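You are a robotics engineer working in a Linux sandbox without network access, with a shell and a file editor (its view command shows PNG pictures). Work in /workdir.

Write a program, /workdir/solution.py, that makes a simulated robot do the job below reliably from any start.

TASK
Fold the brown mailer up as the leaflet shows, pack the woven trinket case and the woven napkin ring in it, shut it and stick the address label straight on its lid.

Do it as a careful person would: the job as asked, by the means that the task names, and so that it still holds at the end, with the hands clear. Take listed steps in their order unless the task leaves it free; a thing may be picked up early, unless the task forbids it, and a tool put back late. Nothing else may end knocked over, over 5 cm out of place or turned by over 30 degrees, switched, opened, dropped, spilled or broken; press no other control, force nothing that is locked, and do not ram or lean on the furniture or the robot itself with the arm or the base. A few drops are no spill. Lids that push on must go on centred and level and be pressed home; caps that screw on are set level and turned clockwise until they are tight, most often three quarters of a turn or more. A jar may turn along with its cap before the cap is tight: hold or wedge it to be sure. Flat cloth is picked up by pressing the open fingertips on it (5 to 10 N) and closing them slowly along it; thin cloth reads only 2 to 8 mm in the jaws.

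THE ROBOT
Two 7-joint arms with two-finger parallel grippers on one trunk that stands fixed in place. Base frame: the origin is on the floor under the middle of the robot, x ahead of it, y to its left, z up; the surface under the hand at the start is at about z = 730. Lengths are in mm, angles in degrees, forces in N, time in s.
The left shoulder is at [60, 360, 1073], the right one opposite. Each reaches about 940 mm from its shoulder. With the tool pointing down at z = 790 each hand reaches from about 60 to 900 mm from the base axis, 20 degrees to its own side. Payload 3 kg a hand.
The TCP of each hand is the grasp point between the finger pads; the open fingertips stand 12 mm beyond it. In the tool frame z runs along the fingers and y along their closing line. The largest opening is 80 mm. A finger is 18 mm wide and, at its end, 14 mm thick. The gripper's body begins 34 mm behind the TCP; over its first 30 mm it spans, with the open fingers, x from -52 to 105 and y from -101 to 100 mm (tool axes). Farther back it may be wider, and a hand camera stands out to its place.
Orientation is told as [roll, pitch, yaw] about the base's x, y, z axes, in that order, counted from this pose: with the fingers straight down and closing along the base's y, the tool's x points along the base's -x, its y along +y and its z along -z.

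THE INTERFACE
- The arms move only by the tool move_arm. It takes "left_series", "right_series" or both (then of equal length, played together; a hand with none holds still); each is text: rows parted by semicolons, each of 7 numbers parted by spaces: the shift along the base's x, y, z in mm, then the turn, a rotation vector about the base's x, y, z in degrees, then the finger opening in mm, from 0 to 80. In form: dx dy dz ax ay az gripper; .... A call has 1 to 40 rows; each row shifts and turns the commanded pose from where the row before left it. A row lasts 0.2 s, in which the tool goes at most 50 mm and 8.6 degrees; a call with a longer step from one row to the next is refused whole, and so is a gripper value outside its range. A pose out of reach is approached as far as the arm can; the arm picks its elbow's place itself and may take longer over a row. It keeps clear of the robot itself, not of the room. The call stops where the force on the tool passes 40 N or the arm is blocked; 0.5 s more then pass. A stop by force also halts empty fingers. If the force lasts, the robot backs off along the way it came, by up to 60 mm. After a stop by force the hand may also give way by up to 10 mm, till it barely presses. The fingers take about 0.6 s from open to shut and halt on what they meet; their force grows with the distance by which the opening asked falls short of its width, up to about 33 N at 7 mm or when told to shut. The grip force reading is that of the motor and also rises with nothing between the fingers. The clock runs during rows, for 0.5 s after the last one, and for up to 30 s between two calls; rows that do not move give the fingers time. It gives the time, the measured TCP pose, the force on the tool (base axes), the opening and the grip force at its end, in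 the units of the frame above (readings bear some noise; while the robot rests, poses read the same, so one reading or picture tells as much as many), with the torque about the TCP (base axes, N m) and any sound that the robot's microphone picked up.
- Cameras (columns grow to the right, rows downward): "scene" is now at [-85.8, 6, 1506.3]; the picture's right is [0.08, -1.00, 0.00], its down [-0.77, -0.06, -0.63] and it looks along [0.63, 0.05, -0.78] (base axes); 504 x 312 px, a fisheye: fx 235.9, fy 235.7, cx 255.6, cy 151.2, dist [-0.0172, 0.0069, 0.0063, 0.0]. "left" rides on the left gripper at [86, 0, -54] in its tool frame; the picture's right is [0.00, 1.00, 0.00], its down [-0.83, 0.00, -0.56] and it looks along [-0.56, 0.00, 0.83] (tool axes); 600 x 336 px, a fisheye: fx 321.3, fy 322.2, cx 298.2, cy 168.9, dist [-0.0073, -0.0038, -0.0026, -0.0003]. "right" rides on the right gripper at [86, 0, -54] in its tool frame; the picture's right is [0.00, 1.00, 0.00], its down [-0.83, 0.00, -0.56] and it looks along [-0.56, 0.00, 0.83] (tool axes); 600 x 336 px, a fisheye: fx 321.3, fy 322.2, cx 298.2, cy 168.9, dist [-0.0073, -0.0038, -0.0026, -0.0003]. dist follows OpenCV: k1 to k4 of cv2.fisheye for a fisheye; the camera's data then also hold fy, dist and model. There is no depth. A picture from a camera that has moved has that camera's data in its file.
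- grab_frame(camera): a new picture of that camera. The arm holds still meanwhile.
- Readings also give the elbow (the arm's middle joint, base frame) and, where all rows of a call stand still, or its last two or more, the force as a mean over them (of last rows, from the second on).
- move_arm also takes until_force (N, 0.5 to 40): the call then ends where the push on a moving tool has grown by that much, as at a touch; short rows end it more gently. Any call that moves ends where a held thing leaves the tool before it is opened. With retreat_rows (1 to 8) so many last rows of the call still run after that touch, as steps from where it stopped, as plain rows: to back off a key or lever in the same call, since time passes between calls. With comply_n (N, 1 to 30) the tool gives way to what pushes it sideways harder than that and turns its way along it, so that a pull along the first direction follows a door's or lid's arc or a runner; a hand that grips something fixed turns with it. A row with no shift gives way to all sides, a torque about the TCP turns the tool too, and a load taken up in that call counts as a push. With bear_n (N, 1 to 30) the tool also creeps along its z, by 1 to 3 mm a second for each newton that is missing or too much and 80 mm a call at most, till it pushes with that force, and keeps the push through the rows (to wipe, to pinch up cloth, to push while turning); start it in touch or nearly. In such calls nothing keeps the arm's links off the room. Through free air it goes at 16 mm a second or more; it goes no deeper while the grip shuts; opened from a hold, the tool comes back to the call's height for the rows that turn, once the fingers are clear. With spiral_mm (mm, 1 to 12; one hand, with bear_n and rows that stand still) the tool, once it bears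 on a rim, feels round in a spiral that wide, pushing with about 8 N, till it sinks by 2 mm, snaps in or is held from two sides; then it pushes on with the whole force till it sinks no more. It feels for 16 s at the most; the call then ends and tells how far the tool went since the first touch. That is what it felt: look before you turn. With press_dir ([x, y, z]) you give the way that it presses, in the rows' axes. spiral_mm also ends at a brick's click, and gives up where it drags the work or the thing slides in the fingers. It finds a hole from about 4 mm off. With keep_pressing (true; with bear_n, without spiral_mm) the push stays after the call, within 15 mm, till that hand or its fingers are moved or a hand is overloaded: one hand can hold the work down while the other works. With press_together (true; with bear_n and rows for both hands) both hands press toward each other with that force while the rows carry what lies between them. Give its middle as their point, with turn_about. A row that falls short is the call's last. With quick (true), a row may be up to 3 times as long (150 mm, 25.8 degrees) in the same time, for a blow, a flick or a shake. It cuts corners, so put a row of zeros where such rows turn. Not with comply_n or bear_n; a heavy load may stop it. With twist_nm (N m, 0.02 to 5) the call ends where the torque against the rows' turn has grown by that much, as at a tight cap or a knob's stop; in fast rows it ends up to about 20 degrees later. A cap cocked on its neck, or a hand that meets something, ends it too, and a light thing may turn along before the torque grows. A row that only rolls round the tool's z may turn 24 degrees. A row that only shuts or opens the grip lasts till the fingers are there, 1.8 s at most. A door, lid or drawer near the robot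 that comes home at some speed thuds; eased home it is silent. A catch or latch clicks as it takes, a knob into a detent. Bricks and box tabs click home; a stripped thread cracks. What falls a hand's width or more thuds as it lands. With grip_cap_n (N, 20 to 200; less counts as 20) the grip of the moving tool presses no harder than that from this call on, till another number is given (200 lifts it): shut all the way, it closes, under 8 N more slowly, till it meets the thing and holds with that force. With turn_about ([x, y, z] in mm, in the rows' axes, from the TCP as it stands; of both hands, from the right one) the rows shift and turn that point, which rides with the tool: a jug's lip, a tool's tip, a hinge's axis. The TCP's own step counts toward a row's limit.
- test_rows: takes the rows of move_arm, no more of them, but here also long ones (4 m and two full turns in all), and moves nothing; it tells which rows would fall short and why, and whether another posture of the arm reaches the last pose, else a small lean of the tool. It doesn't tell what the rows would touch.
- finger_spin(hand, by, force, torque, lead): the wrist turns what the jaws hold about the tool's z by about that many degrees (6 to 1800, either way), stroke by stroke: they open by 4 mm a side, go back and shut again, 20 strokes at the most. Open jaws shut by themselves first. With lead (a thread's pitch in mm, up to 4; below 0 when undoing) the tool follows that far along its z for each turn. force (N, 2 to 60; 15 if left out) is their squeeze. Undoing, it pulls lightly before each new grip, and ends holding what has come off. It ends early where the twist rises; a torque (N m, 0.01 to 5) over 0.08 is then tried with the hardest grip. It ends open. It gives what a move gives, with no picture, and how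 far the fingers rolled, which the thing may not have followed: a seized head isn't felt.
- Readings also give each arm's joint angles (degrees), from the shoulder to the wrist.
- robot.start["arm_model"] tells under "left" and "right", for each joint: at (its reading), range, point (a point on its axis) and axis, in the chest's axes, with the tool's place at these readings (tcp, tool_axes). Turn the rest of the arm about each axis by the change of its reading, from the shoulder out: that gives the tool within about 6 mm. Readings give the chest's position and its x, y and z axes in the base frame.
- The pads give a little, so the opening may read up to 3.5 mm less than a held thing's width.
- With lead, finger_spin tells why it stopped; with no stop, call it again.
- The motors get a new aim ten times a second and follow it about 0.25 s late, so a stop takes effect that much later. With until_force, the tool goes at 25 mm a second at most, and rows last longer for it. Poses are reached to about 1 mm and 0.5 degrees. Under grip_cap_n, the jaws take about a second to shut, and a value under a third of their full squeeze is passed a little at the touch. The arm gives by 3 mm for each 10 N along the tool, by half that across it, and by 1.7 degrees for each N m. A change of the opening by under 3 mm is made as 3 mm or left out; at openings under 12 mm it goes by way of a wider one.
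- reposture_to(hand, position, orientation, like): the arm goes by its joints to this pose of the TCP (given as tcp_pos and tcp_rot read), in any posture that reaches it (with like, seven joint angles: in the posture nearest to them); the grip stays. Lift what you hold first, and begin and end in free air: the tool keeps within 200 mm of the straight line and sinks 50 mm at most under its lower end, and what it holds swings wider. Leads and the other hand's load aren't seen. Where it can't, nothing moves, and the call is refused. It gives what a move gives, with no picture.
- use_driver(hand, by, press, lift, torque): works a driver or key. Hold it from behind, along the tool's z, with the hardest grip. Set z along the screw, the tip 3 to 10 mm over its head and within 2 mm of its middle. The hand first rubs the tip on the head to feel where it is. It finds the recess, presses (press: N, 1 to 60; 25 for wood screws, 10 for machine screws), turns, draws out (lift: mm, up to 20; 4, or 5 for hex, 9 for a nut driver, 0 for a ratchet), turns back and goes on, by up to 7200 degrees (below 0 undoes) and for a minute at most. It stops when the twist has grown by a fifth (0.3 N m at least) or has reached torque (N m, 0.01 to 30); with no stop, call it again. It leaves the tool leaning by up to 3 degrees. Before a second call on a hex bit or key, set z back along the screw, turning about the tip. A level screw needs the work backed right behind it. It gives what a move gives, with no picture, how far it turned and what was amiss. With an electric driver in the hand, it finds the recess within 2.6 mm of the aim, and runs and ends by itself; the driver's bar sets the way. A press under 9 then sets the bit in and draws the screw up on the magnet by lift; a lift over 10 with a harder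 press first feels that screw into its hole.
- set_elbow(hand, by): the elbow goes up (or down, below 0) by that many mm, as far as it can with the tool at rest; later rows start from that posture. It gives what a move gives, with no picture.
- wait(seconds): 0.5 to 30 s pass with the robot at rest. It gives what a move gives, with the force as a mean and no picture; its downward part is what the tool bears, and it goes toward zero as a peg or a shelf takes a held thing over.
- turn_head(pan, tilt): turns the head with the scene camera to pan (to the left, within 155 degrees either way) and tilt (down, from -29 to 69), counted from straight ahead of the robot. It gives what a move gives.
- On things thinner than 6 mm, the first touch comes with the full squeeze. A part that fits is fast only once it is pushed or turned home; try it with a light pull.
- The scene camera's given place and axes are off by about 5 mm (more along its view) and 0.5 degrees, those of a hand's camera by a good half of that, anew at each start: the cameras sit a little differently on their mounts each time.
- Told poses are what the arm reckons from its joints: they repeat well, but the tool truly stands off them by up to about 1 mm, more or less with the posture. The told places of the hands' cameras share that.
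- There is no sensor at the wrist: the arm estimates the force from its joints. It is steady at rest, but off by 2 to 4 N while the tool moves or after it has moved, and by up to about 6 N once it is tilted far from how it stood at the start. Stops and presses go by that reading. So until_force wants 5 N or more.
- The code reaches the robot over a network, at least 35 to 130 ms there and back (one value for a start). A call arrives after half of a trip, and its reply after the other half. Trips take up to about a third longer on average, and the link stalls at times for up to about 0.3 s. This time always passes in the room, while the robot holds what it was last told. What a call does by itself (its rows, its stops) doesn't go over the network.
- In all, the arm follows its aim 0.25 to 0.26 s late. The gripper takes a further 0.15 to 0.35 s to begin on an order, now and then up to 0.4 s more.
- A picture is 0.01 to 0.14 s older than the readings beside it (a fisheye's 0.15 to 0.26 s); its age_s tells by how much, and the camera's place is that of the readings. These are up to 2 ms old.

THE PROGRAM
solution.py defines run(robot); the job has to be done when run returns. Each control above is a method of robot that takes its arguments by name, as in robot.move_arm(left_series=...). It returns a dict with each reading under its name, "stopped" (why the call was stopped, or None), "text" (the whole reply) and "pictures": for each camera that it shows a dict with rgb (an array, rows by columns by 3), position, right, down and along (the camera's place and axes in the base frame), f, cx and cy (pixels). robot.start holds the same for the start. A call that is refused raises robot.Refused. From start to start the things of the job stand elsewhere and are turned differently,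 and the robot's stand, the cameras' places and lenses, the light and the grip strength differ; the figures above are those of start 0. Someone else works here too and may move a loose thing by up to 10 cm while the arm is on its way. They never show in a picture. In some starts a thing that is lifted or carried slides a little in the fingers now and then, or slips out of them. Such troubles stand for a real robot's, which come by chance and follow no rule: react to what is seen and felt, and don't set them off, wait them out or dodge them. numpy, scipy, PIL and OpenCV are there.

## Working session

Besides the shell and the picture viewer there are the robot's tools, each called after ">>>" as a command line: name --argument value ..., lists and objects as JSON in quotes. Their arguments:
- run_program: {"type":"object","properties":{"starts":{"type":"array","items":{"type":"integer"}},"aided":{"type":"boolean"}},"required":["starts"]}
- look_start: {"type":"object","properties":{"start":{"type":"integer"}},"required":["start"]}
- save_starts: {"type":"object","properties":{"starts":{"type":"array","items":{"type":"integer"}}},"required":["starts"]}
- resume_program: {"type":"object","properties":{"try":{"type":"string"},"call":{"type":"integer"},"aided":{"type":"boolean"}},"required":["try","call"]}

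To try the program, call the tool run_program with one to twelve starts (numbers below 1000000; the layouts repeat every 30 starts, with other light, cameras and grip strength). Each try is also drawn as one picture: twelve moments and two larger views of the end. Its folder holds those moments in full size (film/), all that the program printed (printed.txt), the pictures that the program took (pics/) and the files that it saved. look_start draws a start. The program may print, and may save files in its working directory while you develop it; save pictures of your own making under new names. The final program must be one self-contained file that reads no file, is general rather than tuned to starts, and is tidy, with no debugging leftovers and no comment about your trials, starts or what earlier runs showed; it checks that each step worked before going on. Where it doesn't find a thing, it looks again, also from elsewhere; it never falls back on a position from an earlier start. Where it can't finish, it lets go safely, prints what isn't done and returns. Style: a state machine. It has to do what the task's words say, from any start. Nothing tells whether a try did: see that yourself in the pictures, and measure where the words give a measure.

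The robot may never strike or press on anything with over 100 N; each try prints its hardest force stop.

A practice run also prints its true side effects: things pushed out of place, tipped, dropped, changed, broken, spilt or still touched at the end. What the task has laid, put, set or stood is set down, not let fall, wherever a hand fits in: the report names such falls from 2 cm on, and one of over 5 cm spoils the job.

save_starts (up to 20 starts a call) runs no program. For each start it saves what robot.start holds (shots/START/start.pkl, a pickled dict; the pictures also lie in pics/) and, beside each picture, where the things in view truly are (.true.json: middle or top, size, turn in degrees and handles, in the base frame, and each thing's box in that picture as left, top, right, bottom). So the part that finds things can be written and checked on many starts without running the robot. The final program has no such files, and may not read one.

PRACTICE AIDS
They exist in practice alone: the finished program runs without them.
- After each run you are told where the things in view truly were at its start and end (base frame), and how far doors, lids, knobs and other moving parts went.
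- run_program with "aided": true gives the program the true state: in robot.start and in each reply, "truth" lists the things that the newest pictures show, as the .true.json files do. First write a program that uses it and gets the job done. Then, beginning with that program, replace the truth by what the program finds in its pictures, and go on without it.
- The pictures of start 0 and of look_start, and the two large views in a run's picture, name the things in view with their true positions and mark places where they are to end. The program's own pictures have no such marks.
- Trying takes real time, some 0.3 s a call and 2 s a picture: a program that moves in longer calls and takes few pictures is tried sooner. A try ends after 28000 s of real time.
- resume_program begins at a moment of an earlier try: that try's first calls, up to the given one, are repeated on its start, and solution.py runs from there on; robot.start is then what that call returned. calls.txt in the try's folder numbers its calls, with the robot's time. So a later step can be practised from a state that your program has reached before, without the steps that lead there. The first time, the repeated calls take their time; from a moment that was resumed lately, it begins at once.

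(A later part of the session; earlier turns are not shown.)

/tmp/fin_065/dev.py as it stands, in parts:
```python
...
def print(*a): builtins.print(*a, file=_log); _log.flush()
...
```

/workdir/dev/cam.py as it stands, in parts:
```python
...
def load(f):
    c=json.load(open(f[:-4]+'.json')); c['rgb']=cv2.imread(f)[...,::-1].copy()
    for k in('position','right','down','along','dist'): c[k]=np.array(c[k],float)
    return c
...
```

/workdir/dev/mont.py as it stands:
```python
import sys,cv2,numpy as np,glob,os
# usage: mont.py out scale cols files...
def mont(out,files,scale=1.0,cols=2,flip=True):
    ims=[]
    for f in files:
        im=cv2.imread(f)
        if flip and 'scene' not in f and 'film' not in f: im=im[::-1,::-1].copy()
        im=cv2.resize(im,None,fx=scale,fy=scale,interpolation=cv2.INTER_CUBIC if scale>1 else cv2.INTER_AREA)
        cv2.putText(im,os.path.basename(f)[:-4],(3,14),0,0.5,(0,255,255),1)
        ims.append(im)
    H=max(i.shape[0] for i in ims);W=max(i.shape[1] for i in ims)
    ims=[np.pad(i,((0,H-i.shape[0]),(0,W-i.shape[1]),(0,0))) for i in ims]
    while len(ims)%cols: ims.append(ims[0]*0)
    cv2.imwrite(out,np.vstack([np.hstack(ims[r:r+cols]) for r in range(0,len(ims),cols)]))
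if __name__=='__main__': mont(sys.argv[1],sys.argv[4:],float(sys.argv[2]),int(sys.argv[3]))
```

>>> run_program --starts '[32,31,33,41,48,49]' --aided true

```text
start 32: the program ran to its end; ended at 165 s after 119 calls; force stops 1, the hardest at 40 N; side effects: order box front is still touched; picture: runs/084_start32/film.png
truly, at the start (base frame, mm): brown mailer middle [386.0, -5.0, 731.0], turned -50.0 degrees; woven trinket case middle [605.0, 313.0, 741.0], turned 91.0 degrees; brown mailer inside top [389.0, -3.0, 733.0], turned -50.0 degrees; woven napkin ring middle [492.0, 381.0, 740.0], turned 28.0 degrees; address label middle [525.0, -267.0, 805.0], turned -61.0 degrees; label feeder middle [563.0, -246.0, 767.0], turned -61.0 degrees; brown mailer right inner wall middle [506.0, -146.0, 731.0], turned to -0.0 degrees (shut 90.0, open 0.0); brown mailer right wall top middle [485.0, -122.0, 731.0], turned to -0.0 degrees (shut 90.0, open 0.0); brown mailer right back ear middle [518.0, -40.0, 731.0], turned to 0.0 degrees (shut 90.0, open 0.0); brown mailer right outer wall middle [465.0, -98.0, 731.0], turned to -0.0 degrees (shut 90.0, open 0.0); leaflet middle [773.0, 57.0, 863.0], turned -91.0 degrees; brown mailer left lid wing middle [440.0, 176.0, 731.0], turned to 0.0 degrees (shut 90.0, open 0.0); brown mailer right lid wing middle [573.0, 20.0, 731.0], turned to 0.0 degrees (shut 90.0, open 0.0); brown mailer tuck flap middle [563.0, 146.0, 731.0], turned to -0.0 degrees (shut 90.0, open 0.0); brown mailer right front ear middle [399.0, -142.0, 731.0], turned to -0.0 degrees (shut 90.0, open 0.0); brown mailer lid middle [506.0, 98.0, 731.0], turned to -0.0 degrees (shut 90.0, open 0.0)
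truly, at the end (base frame, mm): brown mailer middle [422.0, 150.0, 734.0], turned -90.0 degrees; brown mailer inside top [426.0, 150.0, 735.0], turned -90.0 degrees; address label middle [525.0, -267.0, 805.0], turned -61.0 degrees; brown mailer left front ear middle [368.0, 263.0, 763.0], turned to 0.0 degrees (shut 90.0, open 0.0); brown mailer front wall middle [368.0, 150.0, 764.0], turned to 82.3 degrees (shut 90.0, open 0.0); brown mailer left outer wall middle [422.0, 272.0, 734.0], turned to 0.5 degrees (shut 90.0, open 0.0); brown mailer left wall top middle [422.0, 304.0, 734.0], turned to 0.0 degrees (shut 90.0, open 0.0); brown mailer left back ear middle [482.0, 262.0, 757.0], turned to 0.3 degrees (shut 90.0, open 0.0); brown mailer back wall middle [483.0, 150.0, 759.0], turned to 73.6 degrees (shut 90.0, open 0.0); brown mailer left inner wall middle [422.0, 335.0, 734.0], turned to 0.0 degrees (shut 90.0, open 0.0); brown mailer left lid wing middle [508.0, 253.0, 833.0], turned to 0.3 degrees (shut 90.0, open 0.0); brown mailer right lid wing middle [507.0, 47.0, 833.0], turned to 0.7 degrees (shut 90.0, open 0.0); brown mailer lid middle [508.0, 150.0, 833.0], turned to 0.0 degrees (shut 90.0, open 0.0); brown mailer right front ear middle [368.0, 38.0, 763.0], turned to 0.0 degrees (shut 90.0, open 0.0); brown mailer right inner wall middle [422.0, -35.0, 734.0], turned to -0.0 degrees (shut 90.0, open 0.0); brown mailer right wall top middle [422.0, -4.0, 734.0], turned to 0.4 degrees (shut 90.0, open 0.0)
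truly, parts that move: brown mailer right inner wall turns from 90 (shut) to 0 (open) degrees: -0 at the start, -0 to -0 on the way, -0 at the end; brown mailer right wall top turns from 90 (shut) to 0 (open) degrees: -0 at the start, -0 to 0.4 on the way, 0.4 at the end; brown mailer right back ear turns from 90 (shut) to 0 (open) degrees: 0 at the start, -0.1 to 0.3 on the way, 0.3 at the end; brown mailer right outer wall turns from 90 (shut) to 0 (open) degrees: -0 at the start, -0.1 to 0.1 on the way, 0.1 at the end; brown mailer left lid wing turns from 90 (shut) to 0 (open) degrees: 0 at the start, 0 to 0.3 on the way, 0.3 at the end; brown mailer right lid wing turns from 90 (shut) to 0 (open) degrees: 0 at the start, 0 to 0.7 on the way, 0.7 at the end; brown mailer tuck flap turns from 90 (shut) to 0 (open) degrees: -0 at the start, -0 to -0 on the way, 0 at the end; brown mailer right front ear turns from 90 (shut) to 0 (open) degrees: -0 at the start, -0 to -0 on the way, 0 at the end

start 31: the program ran to its end; ended at 704 s after 421 calls; force stops 1, the hardest at 40 N; side effects: order label is still touched; picture: runs/084_start31/film.png
truly, at the start (base frame, mm): brown mailer middle [610.0, 26.0, 731.0], turned 87.0 degrees; woven trinket case middle [454.0, 262.0, 741.0], turned -156.0 degrees; brown mailer inside top [606.0, 26.0, 733.0], turned 87.0 degrees; woven napkin ring middle [611.0, 315.0, 740.0], turned -141.0 degrees; address label middle [531.0, -378.0, 805.0], turned -63.0 degrees; brown mailer right inner wall middle [620.0, 211.0, 731.0], turned to -0.0 degrees (shut 90.0, open 0.0); label feeder middle [569.0, -359.0, 767.0], turned -63.0 degrees; brown mailer left inner wall middle [599.0, -158.0,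 731.0], turned to -0.0 degrees (shut 90.0, open 0.0); brown mailer right wall top middle [618.0, 180.0, 731.0], turned to -0.0 degrees (shut 90.0, open 0.0); brown mailer left wall top middle [601.0, -128.0, 731.0], turned to -0.0 degrees (shut 90.0, open 0.0); brown mailer right outer wall middle [616.0, 148.0, 731.0], turned to -0.0 degrees (shut 90.0, open 0.0); brown mailer left outer wall middle [603.0, -96.0, 731.0], turned to -0.0 degrees (shut 90.0, open 0.0); brown mailer left front ear middle [682.0, -90.0, 731.0], turned to -0.0 degrees (shut 90.0, open 0.0); brown mailer right front ear middle [694.0, 134.0, 731.0], turned to -0.0 degrees (shut 90.0, open 0.0); brown mailer right back ear middle [537.0, 143.0, 731.0], turned to 0.0 degrees (shut 90.0, open 0.0); brown mailer left back ear middle [525.0, -82.0, 731.0], turned to 0.0 degrees (shut 90.0, open 0.0)
truly, at the end (base frame, mm): address label middle [532.0, -378.0, 821.0], turned -62.0 degrees; label feeder middle [572.0, -357.0, 767.0], turned -63.0 degrees; brown mailer left wall top middle [507.0, 224.0, 789.0], turned to 87.1 degrees (shut 90.0, open 0.0); brown mailer left outer wall middle [507.0, 227.0, 760.0], turned to 89.5 degrees (shut 90.0, open 0.0); brown mailer lid middle [505.0, 134.0, 786.0], turned to 91.5 degrees (shut 90.0, open 0.0); brown mailer front wall middle [453.0, 135.0, 760.0], turned to 89.3 degrees (shut 90.0, open 0.0); brown mailer right wall top middle [503.0, 43.0, 788.0], turned to 91.4 degrees (shut 90.0, open 0.0); brown mailer right inner wall middle [503.0, 47.0, 761.0], turned to 87.9 degrees (shut 90.0, open 0.0); brown mailer right outer wall middle [503.0, 40.0, 760.0], turned to 89.5 degrees (shut 90.0, open 0.0)
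truly, parts that move: brown mailer right inner wall turns from 90 (shut) to 0 (open) degrees: -0 at the start, -0 to 109.8 on the way, 87.9 at the end; brown mailer left inner wall turns from 90 (shut) to 0 (open) degrees: -0 at the start, -0 to 119.8 on the way, 92.1 at the end; brown mailer right wall top turns from 90 (shut) to 0 (open) degrees: -0 at the start, -0 to 98 on the way, 91.4 at the end; brown mailer left wall top turns from 90 (shut) to 0 (open) degrees: -0 at the start, -0 to 88.1 on the way, 87.1 at the end; brown mailer right outer wall turns from 90 (shut) to 0 (open) degrees: -0 at the start, -0 to 90.5 on the way, 89.5 at the end; brown mailer left outer wall turns from 90 (shut) to 0 (open) degrees: -0 at the start, -2.5 to 90.5 on the way, 89.5 at the end; brown mailer left front ear turns from 90 (shut) to 0 (open) degrees: -0 at the start, -0 to 149.5 on the way, 89.4 at the end; brown mailer right front ear turns from 90 (shut) to 0 (open) degrees: -0 at the start, -0 to 155.1 on the way, 89.4 at the end

start 33: the program ran to its end; ended at 366 s after 208 calls; force stops 0; side effects: order box front is still touched; order box right inner is still touched; picture: runs/084_start33/film.png
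truly, at the start (base frame, mm): brown mailer middle [368.0, -38.0, 731.0], turned -101.0 degrees; woven trinket case middle [431.0, 275.0, 741.0], turned 37.0 degrees; brown mailer inside top [372.0, -39.0, 733.0], turned -101.0 degrees; woven napkin ring middle [586.0, 223.0, 740.0], turned -129.0 degrees; address label middle [477.0, -337.0, 805.0], turned -108.0 degrees; brown mailer left inner wall middle [404.0, 143.0, 731.0], turned to -0.0 degrees (shut 90.0, open 0.0); brown mailer left lid wing middle [544.0, 32.0, 731.0], turned to 0.0 degrees (shut 90.0, open 0.0); brown mailer left back ear middle [467.0, 57.0, 731.0], turned to 0.0 degrees (shut 90.0, open 0.0); brown mailer left wall top middle [398.0, 113.0, 731.0], turned to -0.0 degrees (shut 90.0, open 0.0); brown mailer right lid wing middle [505.0, -170.0, 731.0], turned to 0.0 degrees (shut 90.0, open 0.0); label feeder middle [518.0, -350.0, 767.0], turned -108.0 degrees; brown mailer left outer wall middle [392.0, 81.0, 731.0], turned to -0.0 degrees (shut 90.0, open 0.0); brown mailer right back ear middle [424.0, -164.0, 731.0], turned to 0.0 degrees (shut 90.0, open 0.0); brown mailer lid middle [524.0, -69.0, 731.0], turned to -0.0 degrees (shut 90.0, open 0.0); brown mailer tuck flap middle [597.0, -83.0, 731.0], turned to -0.0 degrees (shut 90.0, open 0.0); brown mailer back wall middle [447.0, -54.0, 731.0], turned to -0.0 degrees (shut 90.0, open 0.0)
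truly, at the end (base frame, mm): brown mailer middle [498.0, 154.0, 732.0], turned -90.0 degrees; woven trinket case middle [356.0, 380.0, 741.0], turned 38.0 degrees; brown mailer inside top [502.0, 154.0, 733.0], turned -90.0 degrees; woven napkin ring middle [661.0, 340.0, 740.0], turned -122.0 degrees; address label middle [477.0, -337.0, 805.0], turned -108.0 degrees; brown mailer right wall top middle [498.0, 65.0, 790.0], turned to 73.0 degrees (shut 90.0, open 0.0); brown mailer right inner wall middle [498.0, 95.0, 792.0], turned to 13.6 degrees (shut 90.0, open 0.0); brown mailer left front ear middle [467.0, 244.0, 760.0], turned to 89.4 degrees (shut 90.0, open 0.0); brown mailer right outer wall middle [498.0, 61.0, 760.0], turned to 90.4 degrees (shut 90.0, open 0.0); brown mailer right front ear middle [467.0, 64.0, 760.0], turned to 89.9 degrees (shut 90.0, open 0.0); brown mailer left inner wall middle [498.0, 241.0, 761.0], turned to 92.4 degrees (shut 90.0, open 0.0); brown mailer left outer wall middle [498.0, 248.0, 760.0], turned to 89.5 degrees (shut 90.0, open 0.0); brown mailer left wall top middle [498.0, 244.0, 789.0], turned to 86.8 degrees (shut 90.0, open 0.0); brown mailer right back ear middle [527.0, 64.0, 759.0], turned to 89.9 degrees (shut 90.0, open 0.0); brown mailer front wall middle [444.0, 154.0, 760.0], turned to 86.4 degrees (shut 90.0, open 0.0); brown mailer right lid wing middle [551.0, 51.0, 839.0], turned to 0.5 degrees (shut 90.0, open 0.0)
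truly, parts that move: brown mailer left inner wall turns from 90 (shut) to 0 (open) degrees: -0 at the start, -0 to 121.7 on the way, 92.4 at the end; brown mailer left lid wing turns from 90 (shut) to 0 (open) degrees: 0 at the start, -0.9 to 0.2 on the way, -0.7 at the end; brown mailer left back ear turns from 90 (shut) to 0 (open) degrees: 0 at the start, -1.5 to 150.6 on the way, 89.4 at the end; brown mailer left wall top turns from 90 (shut) to 0 (open) degrees: -0 at the start, -0 to 86.9 on the way, 86.8 at the end; brown mailer right lid wing turns from 90 (shut) to 0 (open) degrees: 0 at the start, -0.4 to 0.6 on the way, 0.5 at the end; brown mailer left outer wall turns from 90 (shut) to 0 (open) degrees: -0 at the start, -2.3 to 90.5 on the way, 89.5 at the end; brown mailer right back ear turns from 90 (shut) to 0 (open) degrees: 0 at the start, 0 to 147.8 on the way, 89.9 at the end; brown mailer lid turns from 90 (shut) to 0 (open) degrees: -0 at the start, -0.1 to 5.1 on the way, 0.3 at the end

start 41: the program ran to its end; ended at 638 s after 369 calls; force stops 1, the hardest at 40 N; side effects: order label is still touched; picture: runs/084_start41/film.png
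truly, at the start (base frame, mm): brown mailer middle [487.0, -50.0, 731.0], turned -93.0 degrees; woven trinket case middle [639.0, 194.0, 741.0], turned 121.0 degrees; brown mailer inside top [491.0, -50.0, 733.0], turned -93.0 degrees; woven napkin ring middle [647.0, 286.0, 740.0], turned -92.0 degrees; address label middle [522.0, -323.0, 805.0], turned -113.0 degrees; label feeder middle [561.0, -339.0, 767.0], turned -113.0 degrees; brown mailer right wall top middle [478.0, -203.0, 731.0], turned to -0.0 degrees (shut 90.0, open 0.0); brown mailer right inner wall middle [476.0, -234.0, 731.0], turned to -0.0 degrees (shut 90.0, open 0.0); brown mailer right outer wall middle [479.0, -171.0, 731.0], turned to -0.0 degrees (shut 90.0, open 0.0); brown mailer right back ear middle [558.0, -166.0, 731.0], turned to 0.0 degrees (shut 90.0, open 0.0); brown mailer right front ear middle [402.0, -157.0, 731.0], turned to -0.0 degrees (shut 90.0, open 0.0); brown mailer right lid wing middle [639.0, -162.0, 731.0], turned to 0.0 degrees (shut 90.0, open 0.0); brown mailer back wall middle [567.0, -54.0, 731.0], turned to -0.0 degrees (shut 90.0, open 0.0); brown mailer left inner wall middle [498.0, 135.0, 731.0], turned to -0.0 degrees (shut 90.0, open 0.0); brown mailer front wall middle [407.0, -45.0, 731.0], turned to 0.0 degrees (shut 90.0, open 0.0); leaflet middle [859.0, 99.0, 863.0], turned -88.0 degrees
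truly, at the end (base frame, mm): address label middle [525.0, -324.0, 814.0], turned -113.0 degrees; label feeder middle [561.0, -339.0, 767.0], turned -113.0 degrees; brown mailer left wall top middle [499.0, 210.0, 789.0], turned to 89.2 degrees (shut 90.0, open 0.0); brown mailer left outer wall middle [500.0, 213.0, 760.0], turned to 89.5 degrees (shut 90.0, open 0.0); brown mailer lid middle [489.0, 120.0, 786.0], turned to 91.5 degrees (shut 90.0, open 0.0); brown mailer front wall middle [437.0, 126.0, 760.0], turned to 89.3 degrees (shut 90.0, open 0.0); brown mailer right wall top middle [478.0, 30.0, 788.0], turned to 91.7 degrees (shut 90.0, open 0.0); brown mailer right inner wall middle [478.0, 34.0, 761.0], turned to 87.6 degrees (shut 90.0, open 0.0); leaflet middle [859.0, 99.0, 863.0], turned -88.0 degrees
truly, parts that move: brown mailer right wall top turns from 90 (shut) to 0 (open) degrees: -0 at the start, -0 to 98.4 on the way, 91.7 at the end; brown mailer right inner wall turns from 90 (shut) to 0 (open) degrees: -0 at the start, -0 to 110.9 on the way, 87.6 at the end; brown mailer right outer wall turns from 90 (shut) to 0 (open) degrees: -0 at the start, -0 to 90.5 on the way, 89.5 at the end; brown mailer right back ear turns from 90 (shut) to 0 (open) degrees: 0 at the start, 0 to 147 on the way, 89.4 at the end; brown mailer right front ear turns from 90 (shut) to 0 (open) degrees: -0 at the start, -0 to 148.7 on the way, 89.4 at the end; brown mailer right lid wing turns from 90 (shut) to 0 (open) degrees: 0 at the start, 0 to 172 on the way, 94.9 at the end; brown mailer back wall turns from 90 (shut) to 0 (open) degrees: -0 at the start, -0 to 138.7 on the way, 91.2 at the end; brown mailer left inner wall turns from 90 (shut) to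 0 (open) degrees: -0 at the start, -0 to 122.6 on the way, 90.1 at the end

start 48: the program ran to its end; ended at 799 s after 475 calls; force stops 0; side effects: none; picture: runs/084_start48/film.png
truly, at the start (base frame, mm): brown mailer middle [432.0, -3.0, 731.0], turned 26.0 degrees; woven trinket case middle [529.0, 282.0, 741.0], turned 152.0 degrees; brown mailer inside top [430.0, 0.0, 733.0], turned 26.0 degrees; woven napkin ring middle [748.0, 223.0, 740.0], turned 14.0 degrees; address label middle [561.0, -226.0, 805.0], turned -121.0 degrees; label feeder middle [598.0, -248.0, 767.0], turned -121.0 degrees; leaflet middle [848.0, -43.0, 863.0], turned -92.0 degrees; brown mailer right front ear middle [568.0, -24.0, 731.0], turned to -0.0 degrees (shut 90.0, open 0.0); brown mailer front wall middle [467.0, -75.0, 731.0], turned to 0.0 degrees (shut 90.0, open 0.0); brown mailer right inner wall middle [598.0, 79.0, 731.0], turned to -0.0 degrees (shut 90.0, open 0.0); brown mailer right lid wing middle [453.0, 185.0, 731.0], turned to 0.0 degrees (shut 90.0, open 0.0); brown mailer right back ear middle [498.0, 117.0, 731.0], turned to 0.0 degrees (shut 90.0, open 0.0); brown mailer right wall top middle [570.0, 65.0, 731.0], turned to -0.0 degrees (shut 90.0, open 0.0); brown mailer right outer wall middle [541.0, 51.0, 731.0], turned to -0.0 degrees (shut 90.0, open 0.0); brown mailer left front ear middle [366.0, -124.0, 731.0], turned to -0.0 degrees (shut 90.0, open 0.0); brown mailer lid middle [362.0, 139.0, 731.0], turned to -0.0 degrees (shut 90.0, open 0.0)
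truly, at the end (base frame, mm): address label middle [494.0, 164.0, 788.0], turned -95.0 degrees; brown mailer left wall top middle [497.0, 279.0, 789.0], turned to 86.4 degrees (shut 90.0, open 0.0); brown mailer left outer wall middle [497.0, 283.0, 760.0], turned to 89.5 degrees (shut 90.0, open 0.0); brown mailer left lid wing middle [497.0, 271.0, 766.0], turned to 90.9 degrees (shut 90.0, open 0.0); brown mailer left inner wall middle [496.0, 276.0, 761.0], turned to 92.9 degrees (shut 90.0, open 0.0); label feeder middle [598.0, -248.0, 767.0], turned -121.0 degrees; brown mailer lid middle [490.0, 189.0, 786.0], turned to 91.5 degrees (shut 90.0, open 0.0); brown mailer back wall middle [540.0, 185.0, 760.0], turned to 91.2 degrees (shut 90.0, open 0.0); brown mailer front wall middle [437.0, 194.0, 760.0], turned to 89.3 degrees (shut 90.0, open 0.0); brown mailer tuck flap middle [440.0, 194.0, 759.0], turned to 88.0 degrees (shut 90.0, open 0.0); brown mailer right wall top middle [482.0, 100.0, 788.0], turned to 93.1 degrees (shut 90.0, open 0.0); brown mailer right lid wing middle [483.0, 108.0, 766.0], turned to 91.1 degrees (shut 90.0, open 0.0); brown mailer right inner wall middle [482.0, 103.0, 760.0], turned to 86.2 degrees (shut 90.0, open 0.0); brown mailer right outer wall middle [481.0, 96.0, 760.0], turned to 89.5 degrees (shut 90.0, open 0.0)
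truly, parts that move: brown mailer right front ear turns from 90 (shut) to 0 (open) degrees: -0 at the start, -0 to 153.1 on the way, 89.4 at the end; brown mailer front wall turns from 90 (shut) to 0 (open) degrees: 0 at the start, 0 to 90.1 on the way, 89.3 at the end; brown mailer right inner wall turns from 90 (shut) to 0 (open) degrees: -0 at the start, -0 to 110.4 on the way, 86.2 at the end; brown mailer right lid wing turns from 90 (shut) to 0 (open) degrees: 0 at the start, 0 to 172 on the way, 91.1 at the end; brown mailer right back ear turns from 90 (shut) to 0 (open) degrees: 0 at the start, 0 to 147.6 on the way, 89.5 at the end; brown mailer right wall top turns from 90 (shut) to 0 (open) degrees: -0 at the start, -0 to 98.4 on the way, 93.1 at the end; brown mailer right outer wall turns from 90 (shut) to 0 (open) degrees: -0 at the start, -0 to 90.5 on the way, 89.5 at the end; brown mailer left front ear turns from 90 (shut) to 0 (open) degrees: -0 at the start, -0 to 150.1 on the way, 89.4 at the end

start 49: the program ran to its end; ended at 587 s after 343 calls; force stops 1, the hardest at 40 N; side effects: order label is still touched; picture: runs/084_start49/film.png
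truly, at the start (base frame, mm): brown mailer middle [419.0, -54.0, 731.0], turned -117.0 degrees; woven trinket case middle [623.0, 129.0, 741.0], turned -9.0 degrees; brown mailer inside top [422.0, -56.0, 733.0], turned -117.0 degrees; woven napkin ring middle [674.0, 37.0, 740.0], turned -81.0 degrees; address label middle [586.0, -322.0, 805.0], turned -119.0 degrees; label feeder middle [623.0, -343.0, 767.0], turned -119.0 degrees; brown mailer left inner wall middle [501.0, 111.0, 731.0], turned to -0.0 degrees (shut 90.0, open 0.0); brown mailer left wall top middle [488.0, 83.0, 731.0], turned to -0.0 degrees (shut 90.0, open 0.0); brown mailer left outer wall middle [473.0, 55.0, 731.0], turned to -0.0 degrees (shut 90.0, open 0.0); brown mailer right lid wing middle [515.0, -217.0, 731.0], turned to 0.0 degrees (shut 90.0, open 0.0); brown mailer left back ear middle [539.0, 11.0, 731.0], turned to 0.0 degrees (shut 90.0, open 0.0); brown mailer left front ear middle [399.0, 81.0, 731.0], turned to -0.0 degrees (shut 90.0, open 0.0); brown mailer right back ear middle [439.0, -190.0, 731.0], turned to 0.0 degrees (shut 90.0, open 0.0); brown mailer left lid wing middle [607.0, -33.0, 731.0], turned to 0.0 degrees (shut 90.0, open 0.0); brown mailer right inner wall middle [336.0, -220.0, 731.0], turned to -0.0 degrees (shut 90.0, open 0.0); brown mailer right wall top middle [350.0, -192.0, 731.0], turned to -0.0 degrees (shut 90.0, open 0.0)
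truly, at the end (base frame, mm): address label middle [589.0, -323.0, 814.0], turned -119.0 degrees; label feeder middle [623.0, -343.0, 767.0], turned -119.0 degrees; brown mailer left wall top middle [509.0, 189.0, 789.0], turned to 86.8 degrees (shut 90.0, open 0.0); brown mailer left outer wall middle [509.0, 192.0, 760.0], turned to 89.5 degrees (shut 90.0, open 0.0); brown mailer lid middle [508.0, 98.0, 786.0], turned to 91.5 degrees (shut 90.0, open 0.0); brown mailer right wall top middle [506.0, 8.0, 788.0], turned to 93.0 degrees (shut 90.0, open 0.0); brown mailer front wall middle [456.0, 99.0, 760.0], turned to 89.3 degrees (shut 90.0, open 0.0); brown mailer right inner wall middle [506.0, 12.0, 760.0], turned to 86.2 degrees (shut 90.0, open 0.0); leaflet middle [848.0, 26.0, 863.0], turned -85.0 degrees
truly, parts that move: brown mailer left inner wall turns from 90 (shut) to 0 (open) degrees: -0 at the start, -0 to 122 on the way, 92.5 at the end; brown mailer left wall top turns from 90 (shut) to 0 (open) degrees: -0 at the start, -0 to 88.6 on the way, 86.8 at the end; brown mailer left outer wall turns from 90 (shut) to 0 (open) degrees: -0 at the start, -2.4 to 90.5 on the way, 89.5 at the end; brown mailer right lid wing turns from 90 (shut) to 0 (open) degrees: 0 at the start, -0.7 to 172 on the way, 90 at the end; brown mailer left back ear turns from 90 (shut) to 0 (open) degrees: 0 at the start, -1.6 to 147.8 on the way, 89.4 at the end; brown mailer left front ear turns from 90 (shut) to 0 (open) degrees: -0 at the start, -0 to 152.4 on the way, 89.4 at the end; brown mailer right back ear turns from 90 (shut) to 0 (open) degrees: 0 at the start, 0 to 147.4 on the way, 89.5 at the end; brown mailer left lid wing turns from 90 (shut) to 0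 (open) degrees: 0 at the start, -0.6 to 172 on the way, 91.3 at the end
```

```bash
cd /workdir; for d in runs/084_*; do echo "## $d"; grep -E "^(TROUBLE|END|[a-z_]+: |Not done|The mailer|Traceback)|leant|passed its limit" $d/log.txt | cut -c1-330; done
```

```text
## runs/084_start31
418 t704 take_labe r[0,-22,84] g0.1 F[-1,3,5] | label[531,-378,822,-62,39] feeder[572,-357,767,-63,0] !! stopped in row 1 (right hand): the force on the tool passed its limit at 40 N (the readings are from after the stop); the commanded pose is now the measured one  J[[-101,70,61,142,-147,12,-36]]
TROUBLE take_label stopped in row 1 (right hand): the force on the tool passed its limit at 40 N (the readings are from after the stop); the commanded pose is now the measured one
END t704 label[532,-378,820,-62,34] mailer[505,134,731,-91,0] back=91 front=89 LbackEar=89 LfrontEar=89 Linner=92 Lwing=92 Louter=90 Ltop=87 lid=92 RbackEar=89 RfrontEar=89 Rinner=88 Rwing=90 Router=90 Rtop=91 tuck=88 feeder[572,-357,767,-63,0] leaflet[888,15,863,-95,0] ring[498,82,743,-117,0] case[496,169,744,-157,0]
## runs/084_start32
115 t164 fold_ears r[203,-10,180] g71.7 F[1,-2,-2] |  !! stopped in row 1 (left hand): the force on the tool passed its limit at 40 N (the readings are from after the stop); the commanded pose is now the measured one  J[[54,3,-11,139,-8,44,-41]]
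TROUBLE right_ears stopped in row 1 (left hand): the force on the tool passed its limit at 40 N (the readings are from after the stop); the commanded pose is now the measured one
END t165 label[525,-267,805,-61,0] mailer[422,150,734,-90,2] back=74 front=82 feeder[563,-246,767,-61,0] leaflet[773,57,863,-91,0] ring[560,380,740,37,0] case[605,313,741,91,0]
## runs/084_start33
TROUBLE right_wall stopped in row 1 (left hand): the arm was blocked (arm near the other arm); the commanded pose is now the measured one
END t365 label[477,-337,805,-108,0] mailer[498,154,732,-90,0] back=89 front=86 LbackEar=89 LfrontEar=89 Linner=92 Louter=90 Ltop=87 RbackEar=90 RfrontEar=90 Rinner=14 Router=90 Rtop=73 feeder[518,-350,767,-108,0] ring[661,340,740,-122,0] case[356,380,741,38,0]
## runs/084_start41
366 t638 take_labe r[-1,-23,84] g0.3 F[1,-6,2] | label[525,-324,814,-113,0] !! stopped in row 1 (right hand): the force on the tool passed its limit at 40 N (the readings are from after the stop); the commanded pose is now the measured one  J[[-13,13,23,152,-133,39,69]]
TROUBLE take_label stopped in row 1 (right hand): the force on the tool passed its limit at 40 N (the readings are from after the stop); the commanded pose is now the measured one
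END t638 label[525,-324,814,-113,0] mailer[489,120,731,-97,0] back=91 front=89 LbackEar=89 LfrontEar=89 Linner=90 Lwing=91 Louter=90 Ltop=89 lid=92 RbackEar=89 RfrontEar=89 Rinner=88 Rwing=95 Router=90 Rtop=92 tuck=88 feeder[561,-339,767,-113,0] leaflet[859,99,863,-88,0] ring[479,70,743,-86,0] case[484,153,744,116,0]
## runs/084_start48
The mailer is packed and labelled.
END t799 label[494,164,788,-95,3] mailer[489,190,731,-95,0] back=91 front=89 LbackEar=89 LfrontEar=89 Linner=93 Lwing=91 Louter=90 Ltop=86 lid=92 RbackEar=90 RfrontEar=89 Rinner=86 Rwing=91 Router=90 Rtop=93 tuck=88 feeder[598,-248,767,-121,0] leaflet[848,-43,863,-92,0] ring[482,137,743,61,0] case[482,224,744,149,0]
## runs/084_start49
340 t586 take_labe r[-1,-22,83] g0.3 F[2,1,0] | label[589,-323,814,-119,0] !! stopped in row 1 (right hand): the force on the tool passed its limit at 40 N (the readings are from after the stop); the commanded pose is now the measured one  J[[-15,21,25,141,-122,41,60]]
TROUBLE take_label stopped in row 1 (right hand): the force on the tool passed its limit at 40 N (the readings are from after the stop); the commanded pose is now the measured one
END t586 label[589,-323,814,-119,0] mailer[507,98,731,-91,0] back=91 front=89 LbackEar=89 LfrontEar=89 Linner=92 Lwing=91 Louter=90 Ltop=87 lid=92 RbackEar=90 RfrontEar=89 Rinner=86 Rwing=90 Router=90 Rtop=93 tuck=88 feeder[623,-343,767,-119,0] leaflet[848,26,863,-85,0] ring[501,52,743,-71,0] case[503,129,744,79,0]
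```

```bash
cd /workdir; for s in 31 41 49 48; do echo "## $s"; sed -n '/^== take_label/,/^== stick/p' runs/084_start$s/log.txt | cut -c1-260 | grep -v "^END\|^TROUB"; done; echo; sed -n '/^== take_label/,/^== stick/p' runs/075_start10/log.txt | cut -c1-260
```

```text
## 31
== take_label call 408 t685 cpu16 [ -4   1  32 141  -1  38  27] [ 37   4 -16 138  26  36 -90]
409 t688 take_labe l[-259,20,190] g80.0 F[0,-2,2] |   J[[-8,2,0,139,22,44,-116]]
410 t691 take_labe r[61,0,203] g39.8 F[-2,2,1] |   J[[20,4,-29,135,2,42,-127]]
411 t693 untwist r[60,0,203] g39.8 F[0,3,1] |   J[[-14,3,6,135,-1,42,-124]]
   fit 413 LABEL ['right'] q1.00 [ 530.7 -378.2  -62.5] moved [ 0.9 -0.8  3.5] err [ 0.  -0.3  0.5]
   way 58.333333333333336 0 [-107.4   71.    62.4  146.9 -137.3   14.1  -49. ]
414 t699 pose_for_ r[-1,20,190] g39.8 F[2,4,1] |   J[[-97,50,74,142,-128,4,-32]]
415 test every row is in reach
416 t701 take_labe r[0,-39,100] g39.8 F[0,3,2] |   J[[-104,66,62,145,-145,10,-36]]
417 t702 take_labe r[0,-21,77] g39.8 F[1,0,1] |   J[[-100,70,60,142,-147,13,-37]]
418 t704 take_labe r[0,-22,84] g0.1 F[-1,3,5] | label[531,-378,822,-62,39] feeder[572,-357,767,-63,0] !! stopped in row 1 (right hand): the force on the tool passed its limit at 40 N (the readings are from after the stop); the commanded pose is now the measure
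420 pic left label[533,-377,819,-62,31]
421 pic right label[532,-378,820,-62,34]
## 41
== take_label call 356 t618 cpu7 [-11  -1  41 143   1  37  23] [ 51   1 -27 142  26  33 -87]
357 t622 take_labe l[-260,20,190] g79.8 F[0,1,-1] |   J[[-14,3,7,137,20,45,-118]]
358 t625 take_labe r[60,0,203] g39.6 F[0,-1,1] |   J[[30,-8,-33,148,-7,39,-64]]
359 t627 untwist r[60,1,203] g39.6 F[1,0,0] |   J[[-12,-7,9,148,2,39,-71]]
   fit 361 LABEL ['right'] q1.00 [ 521.8 -323.  -112.6] moved [ 0.6 -0.4  1.4] err [ 0.1 -0.2  0.4]
   way 58.333333333333336 0 [ -13.2    7.7   24.6  154.8 -130.6   36.3   68.4]
362 t633 pose_for_ r[0,20,190] g39.6 F[2,-2,0] |   J[[-17,-2,21,149,-120,22,50]]
363 test every row is in reach
364 t635 take_labe r[0,-40,101] g39.6 F[1,0,0] |   J[[-13,8,24,155,-130,37,68]]
365 t636 take_labe r[0,-22,77] g39.6 F[0,-3,-2] |   J[[-13,14,23,151,-134,39,69]]
366 t638 take_labe r[-1,-23,84] g0.3 F[1,-6,2] | label[525,-324,814,-113,0] !! stopped in row 1 (right hand): the force on the tool passed its limit at 40 N (the readings are from after the stop); the commanded pose is now the measured one  J[[-13,13,23,152,-1
## 49
== take_label call 329 t566 cpu7 [ 19   4  12 137  -1  39  32] [ 30   4 -11 138  26  36 -91]
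330 t570 take_labe l[-261,20,190] g79.9 F[0,1,2] |   J[[10,1,-14,140,23,43,-112]]
331 t572 untwist l[-260,19,190] g79.9 F[0,1,2] |   J[[10,1,-14,140,23,43,-112]]
332 t574 take_labe r[60,0,203] g39.9 F[1,1,0] |   J[[18,2,-19,137,1,41,-63]]
333 t575 untwist r[60,0,203] g39.9 F[0,1,-1] |   J[[-8,2,6,137,0,41,-62]]
   fit 335 LABEL ['right'] q1.00 [ 586.1 -322.9 -119.3] moved [ 0.5 -0.2  0.7] err [ 0.7  0.5 -0.3]
   way 58.333333333333336 0 [ -13.7   15.8   24.9  143.7 -119.1   38.8   59.4]
336 t582 pose_for_ r[0,20,190] g39.9 F[1,3,-2] |   J[[-17,7,22,139,-107,28,41]]
337 test every row is in reach
338 t584 take_labe r[0,-41,100] g39.9 F[0,4,-3] |   J[[-13,16,24,144,-119,39,59]]
339 t585 take_labe r[0,-22,77] g39.9 F[0,2,-2] |   J[[-15,22,25,140,-123,41,60]]
340 t586 take_labe r[-1,-22,83] g0.3 F[2,1,0] | label[589,-323,814,-119,0] !! stopped in row 1 (right hand): the force on the tool passed its limit at 40 N (the readings are from after the stop); the commanded pose is now the measured one  J[[-15,21,25,141,-12
## 48
== take_label call 422 t705 cpu17 [ 11  -5  11 148   2  36  16] [ 65   9 -36 134  32  36 -86]
423 t708 take_labe l[-260,20,190] g80.1 F[-1,0,-1] |   J[[6,4,-21,136,22,48,-125]]
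424 t711 untwist l[-260,20,189] g80.1 F[-1,1,0] |   J[[-22,4,8,136,19,47,-123]]
425 t713 take_labe r[61,1,204] g39.9 F[2,1,-4] |   J[[52,-2,-43,141,-2,40,-48]]
426 t716 untwist r[60,0,202] g39.9 F[0,0,-5] |   J[[30,-1,-20,141,0,40,-49]]
   fit 428 LABEL ['right'] q1.00 [ 560.6 -226.2 -121.1] moved [-0.2 -0.5 -1.1] err [ 0.4 -0.2 -0.1]
   way 58.333333333333336 0 [   1.9   16.9   25.   142.2 -102.2   45.8   57.9]
429 t721 pose_for_ r[0,20,190] g39.9 F[1,-2,-2] |   J[[0,6,19,140,-92,36,40]]
430 test every row is in reach
431 t723 take_labe r[0,-40,100] g39.9 F[-1,-3,-2] |   J[[1,17,26,142,-102,46,58]]
432 t724 take_labe r[1,-21,77] g39.9 F[-2,-3,-1] |   J[[0,22,24,139,-107,47,60]]
433 t726 take_labe r[0,-24,84] g0.3 F[4,-9,18] | label[564,-228,814,-121,0]  J[[0,21,25,140,-106,47,60]]
434 t728 take_labe r[0,-14,109] g0.3 F[-1,-2,-2] | label[571,-231,826,-121,30]  J[[-1,17,24,140,-103,44,55]]
435 t730 take_labe r[0,1,160] g0.3 F[-2,-2,-3] | label[579,-235,869,-121,46]  J[[-2,9,24,141,-96,40,46]]
== stick_label call 435 t730 cpu19 [ -22    4    8  136   19   47 -123] [ -2   9  24 141 -96  40  46]

== take_label call 332 t576 cpu7 [  5  -3  22 145   2  38  27] [ 55   6 -28 136  30  35 -87]
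333 t580 take_labe l[-260,19,190] g79.8 F[0,-2,-3] |   J[[5,-3,-16,144,21,43,-115]]
334 t581 untwist l[-260,20,190] g79.8 F[0,-2,-3] |   J[[-14,-2,3,144,22,43,-116]]
335 t585 take_labe r[60,1,203] g39.9 F[0,-1,1] |   J[[37,-11,-43,149,-12,40,-107]]
336 t588 untwist r[60,1,203] g39.9 F[1,1,-1] |   J[[-14,-8,8,149,2,39,-116]]
   fit 338 LABEL ['right'] q1.00 [ 467.2 -346.2  -70. ] moved [ 0.7 -0.7  2. ] err [0.2 0.2 0. ]
   way 57.219499344518475 0 [-123.5   80.2   59.   163.  -149.8   29.9  -46.5]
339 t595 pose_for_ r[0,20,190] g39.9 F[0,0,-1] |   J[[-111,57,84,157,-136,20,-22]]
340 test every row is in reach
341 t596 take_labe r[-1,-40,100] g39.9 F[1,2,0] |   J[[-115,67,64,160,-159,23,-24]]
342 t598 take_labe r[1,-22,77] g39.9 F[1,-1,-2] |   J[[-111,73,60,157,-159,26,-27]]
343 t599 take_labe r[0,-24,82] g1.8 F[5,-3,14] | label[472,-344,813,-70,0]  J[[-112,73,61,158,-160,26,-27]]
344 t602 take_labe r[1,-14,108] g0.3 F[2,-1,-1] | label[477,-342,826,-70,30]  J[[-112,70,66,158,-153,26,-27]]
345 t604 take_labe r[0,-1,160] g0.3 F[2,0,-2] | label[485,-339,870,-70,46]  J[[-114,65,77,160,-141,24,-28]]
== stick_label call 345 t604 cpu9 [ -14   -2    3  144   22   43 -116] [-114   65   77  160 -141   24  -28]
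```

```bash
cd /workdir; for f in runs/0[3-8]*/log.txt; do grep -H -A1 -E "take_la.* r\[[-0-9]+,-2[0-9],7[5-9]\] g(39|40)" $f | tail -1 | sed 's/runs.//; s/.log.txt//; s/J\[\[.*//' | cut -c1-150; done; ls runs/084_start41/pics | tail -5; ls runs/084_start41/film; python3 - <<'EOF'
import json,glob
f=sorted(glob.glob('/workdir/shots/1/pics/*scene*.true.json') or glob.glob('/workdir/shots/1/*scene*true.json'))
print(f)
for t in json.load(open(f[0])) if f else []:
    if 'label' in str(t.get('name') if isinstance(t,dict) else t): print(t)
EOF
```

```text
065_start4-291 t535 take_labe r[0,-22,84] g1.3 F[1,5,22] | label[381,-432,827,-101,56]  
070_start13-476 t742 take_labe r[-1,-23,84] g0.2 F[-1,-7,18] | label[670,-165,814,-92,0]  
070_start22-299 t532 take_labe r[0,-24,84] g0.3 F[1,-4,18] | label[498,-206,813,-109,0]  
070_start24-318 t570 take_labe r[1,-21,83] g0.3 F[4,3,11] | label[760,-339,814,-61,0]  
075_start10-343 t599 take_labe r[0,-24,82] g1.8 F[5,-3,14] | label[472,-344,813,-70,0]  
075_start17-343 t610 take_labe r[0,-23,83] g0.4 F[4,-8,18] | label[533,-265,814,-106,0]  
075_start23-311 t552 take_labe r[-1,-22,84] g0.6 F[2,-6,25] | label[439,-254,814,-107,1]  
075_start29-352 t635 take_labe r[0,-24,84] g0.3 F[6,-4,22] | label[510,-272,814,-108,0]  
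084_start31-418 t704 take_labe r[0,-22,84] g0.1 F[-1,3,5] | label[531,-378,822,-62,39] feeder[572,-357,767,-63,0] !! stopped in row 1 (right hand): th
084_start41-366 t638 take_labe r[-1,-23,84] g0.3 F[1,-6,2] | label[525,-324,814,-113,0] !! stopped in row 1 (right hand): the force on the tool passed
084_start48-433 t726 take_labe r[0,-24,84] g0.3 F[4,-9,18] | label[564,-228,814,-121,0]  
084_start49-340 t586 take_labe r[-1,-22,83] g0.3 F[2,1,0] | label[589,-323,814,-119,0] !! stopped in row 1 (right hand): the force on the tool passed 
414_scene.png
415_left.json
415_left.png
416_right.json
416_right.png
00_0s.png
01_21s.png
02_57s.png
03_81s.png
04_111s.png
05_166s.png
06_208s.png
07_288s.png
08_361s.png
09_450s.png
10_616s.png
11_638s.png
['/workdir/shots/1/pics/000_scene.true.json']
```

```bash
cd /workdir; python3 - <<'EOF'
import json
d=json.load(open('/workdir/shots/1/pics/000_scene.true.json'))
L=d if isinstance(d,list) else [v for v in d.values() if isinstance(v,list)][0]
for t in L:
    if 'label' in t['name']: print(t)
EOF
ls runs/084_start41/pics | tail -12; python3 dev/mont.py pics/a.png 1 2 runs/084_start41/film/11_638s.png $(ls runs/084_start41/pics/*right.png | tail -2)
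```

```text
{'name': 'address label', 'centre': [531.0, -378.0, 805.0], 'size': [60.0, 80.0, 0.0], 'yaw': -63.0, 'tilt': 0, 'foot_top_z': [805.0, 806.0], 'box': [328, 116, 349, 134]}
391_right.json
391_right.png
403_left.json
403_left.png
408_right.json
408_right.png
414_scene.json
414_scene.png
415_left.json
415_left.png
416_right.json
416_right.png
```

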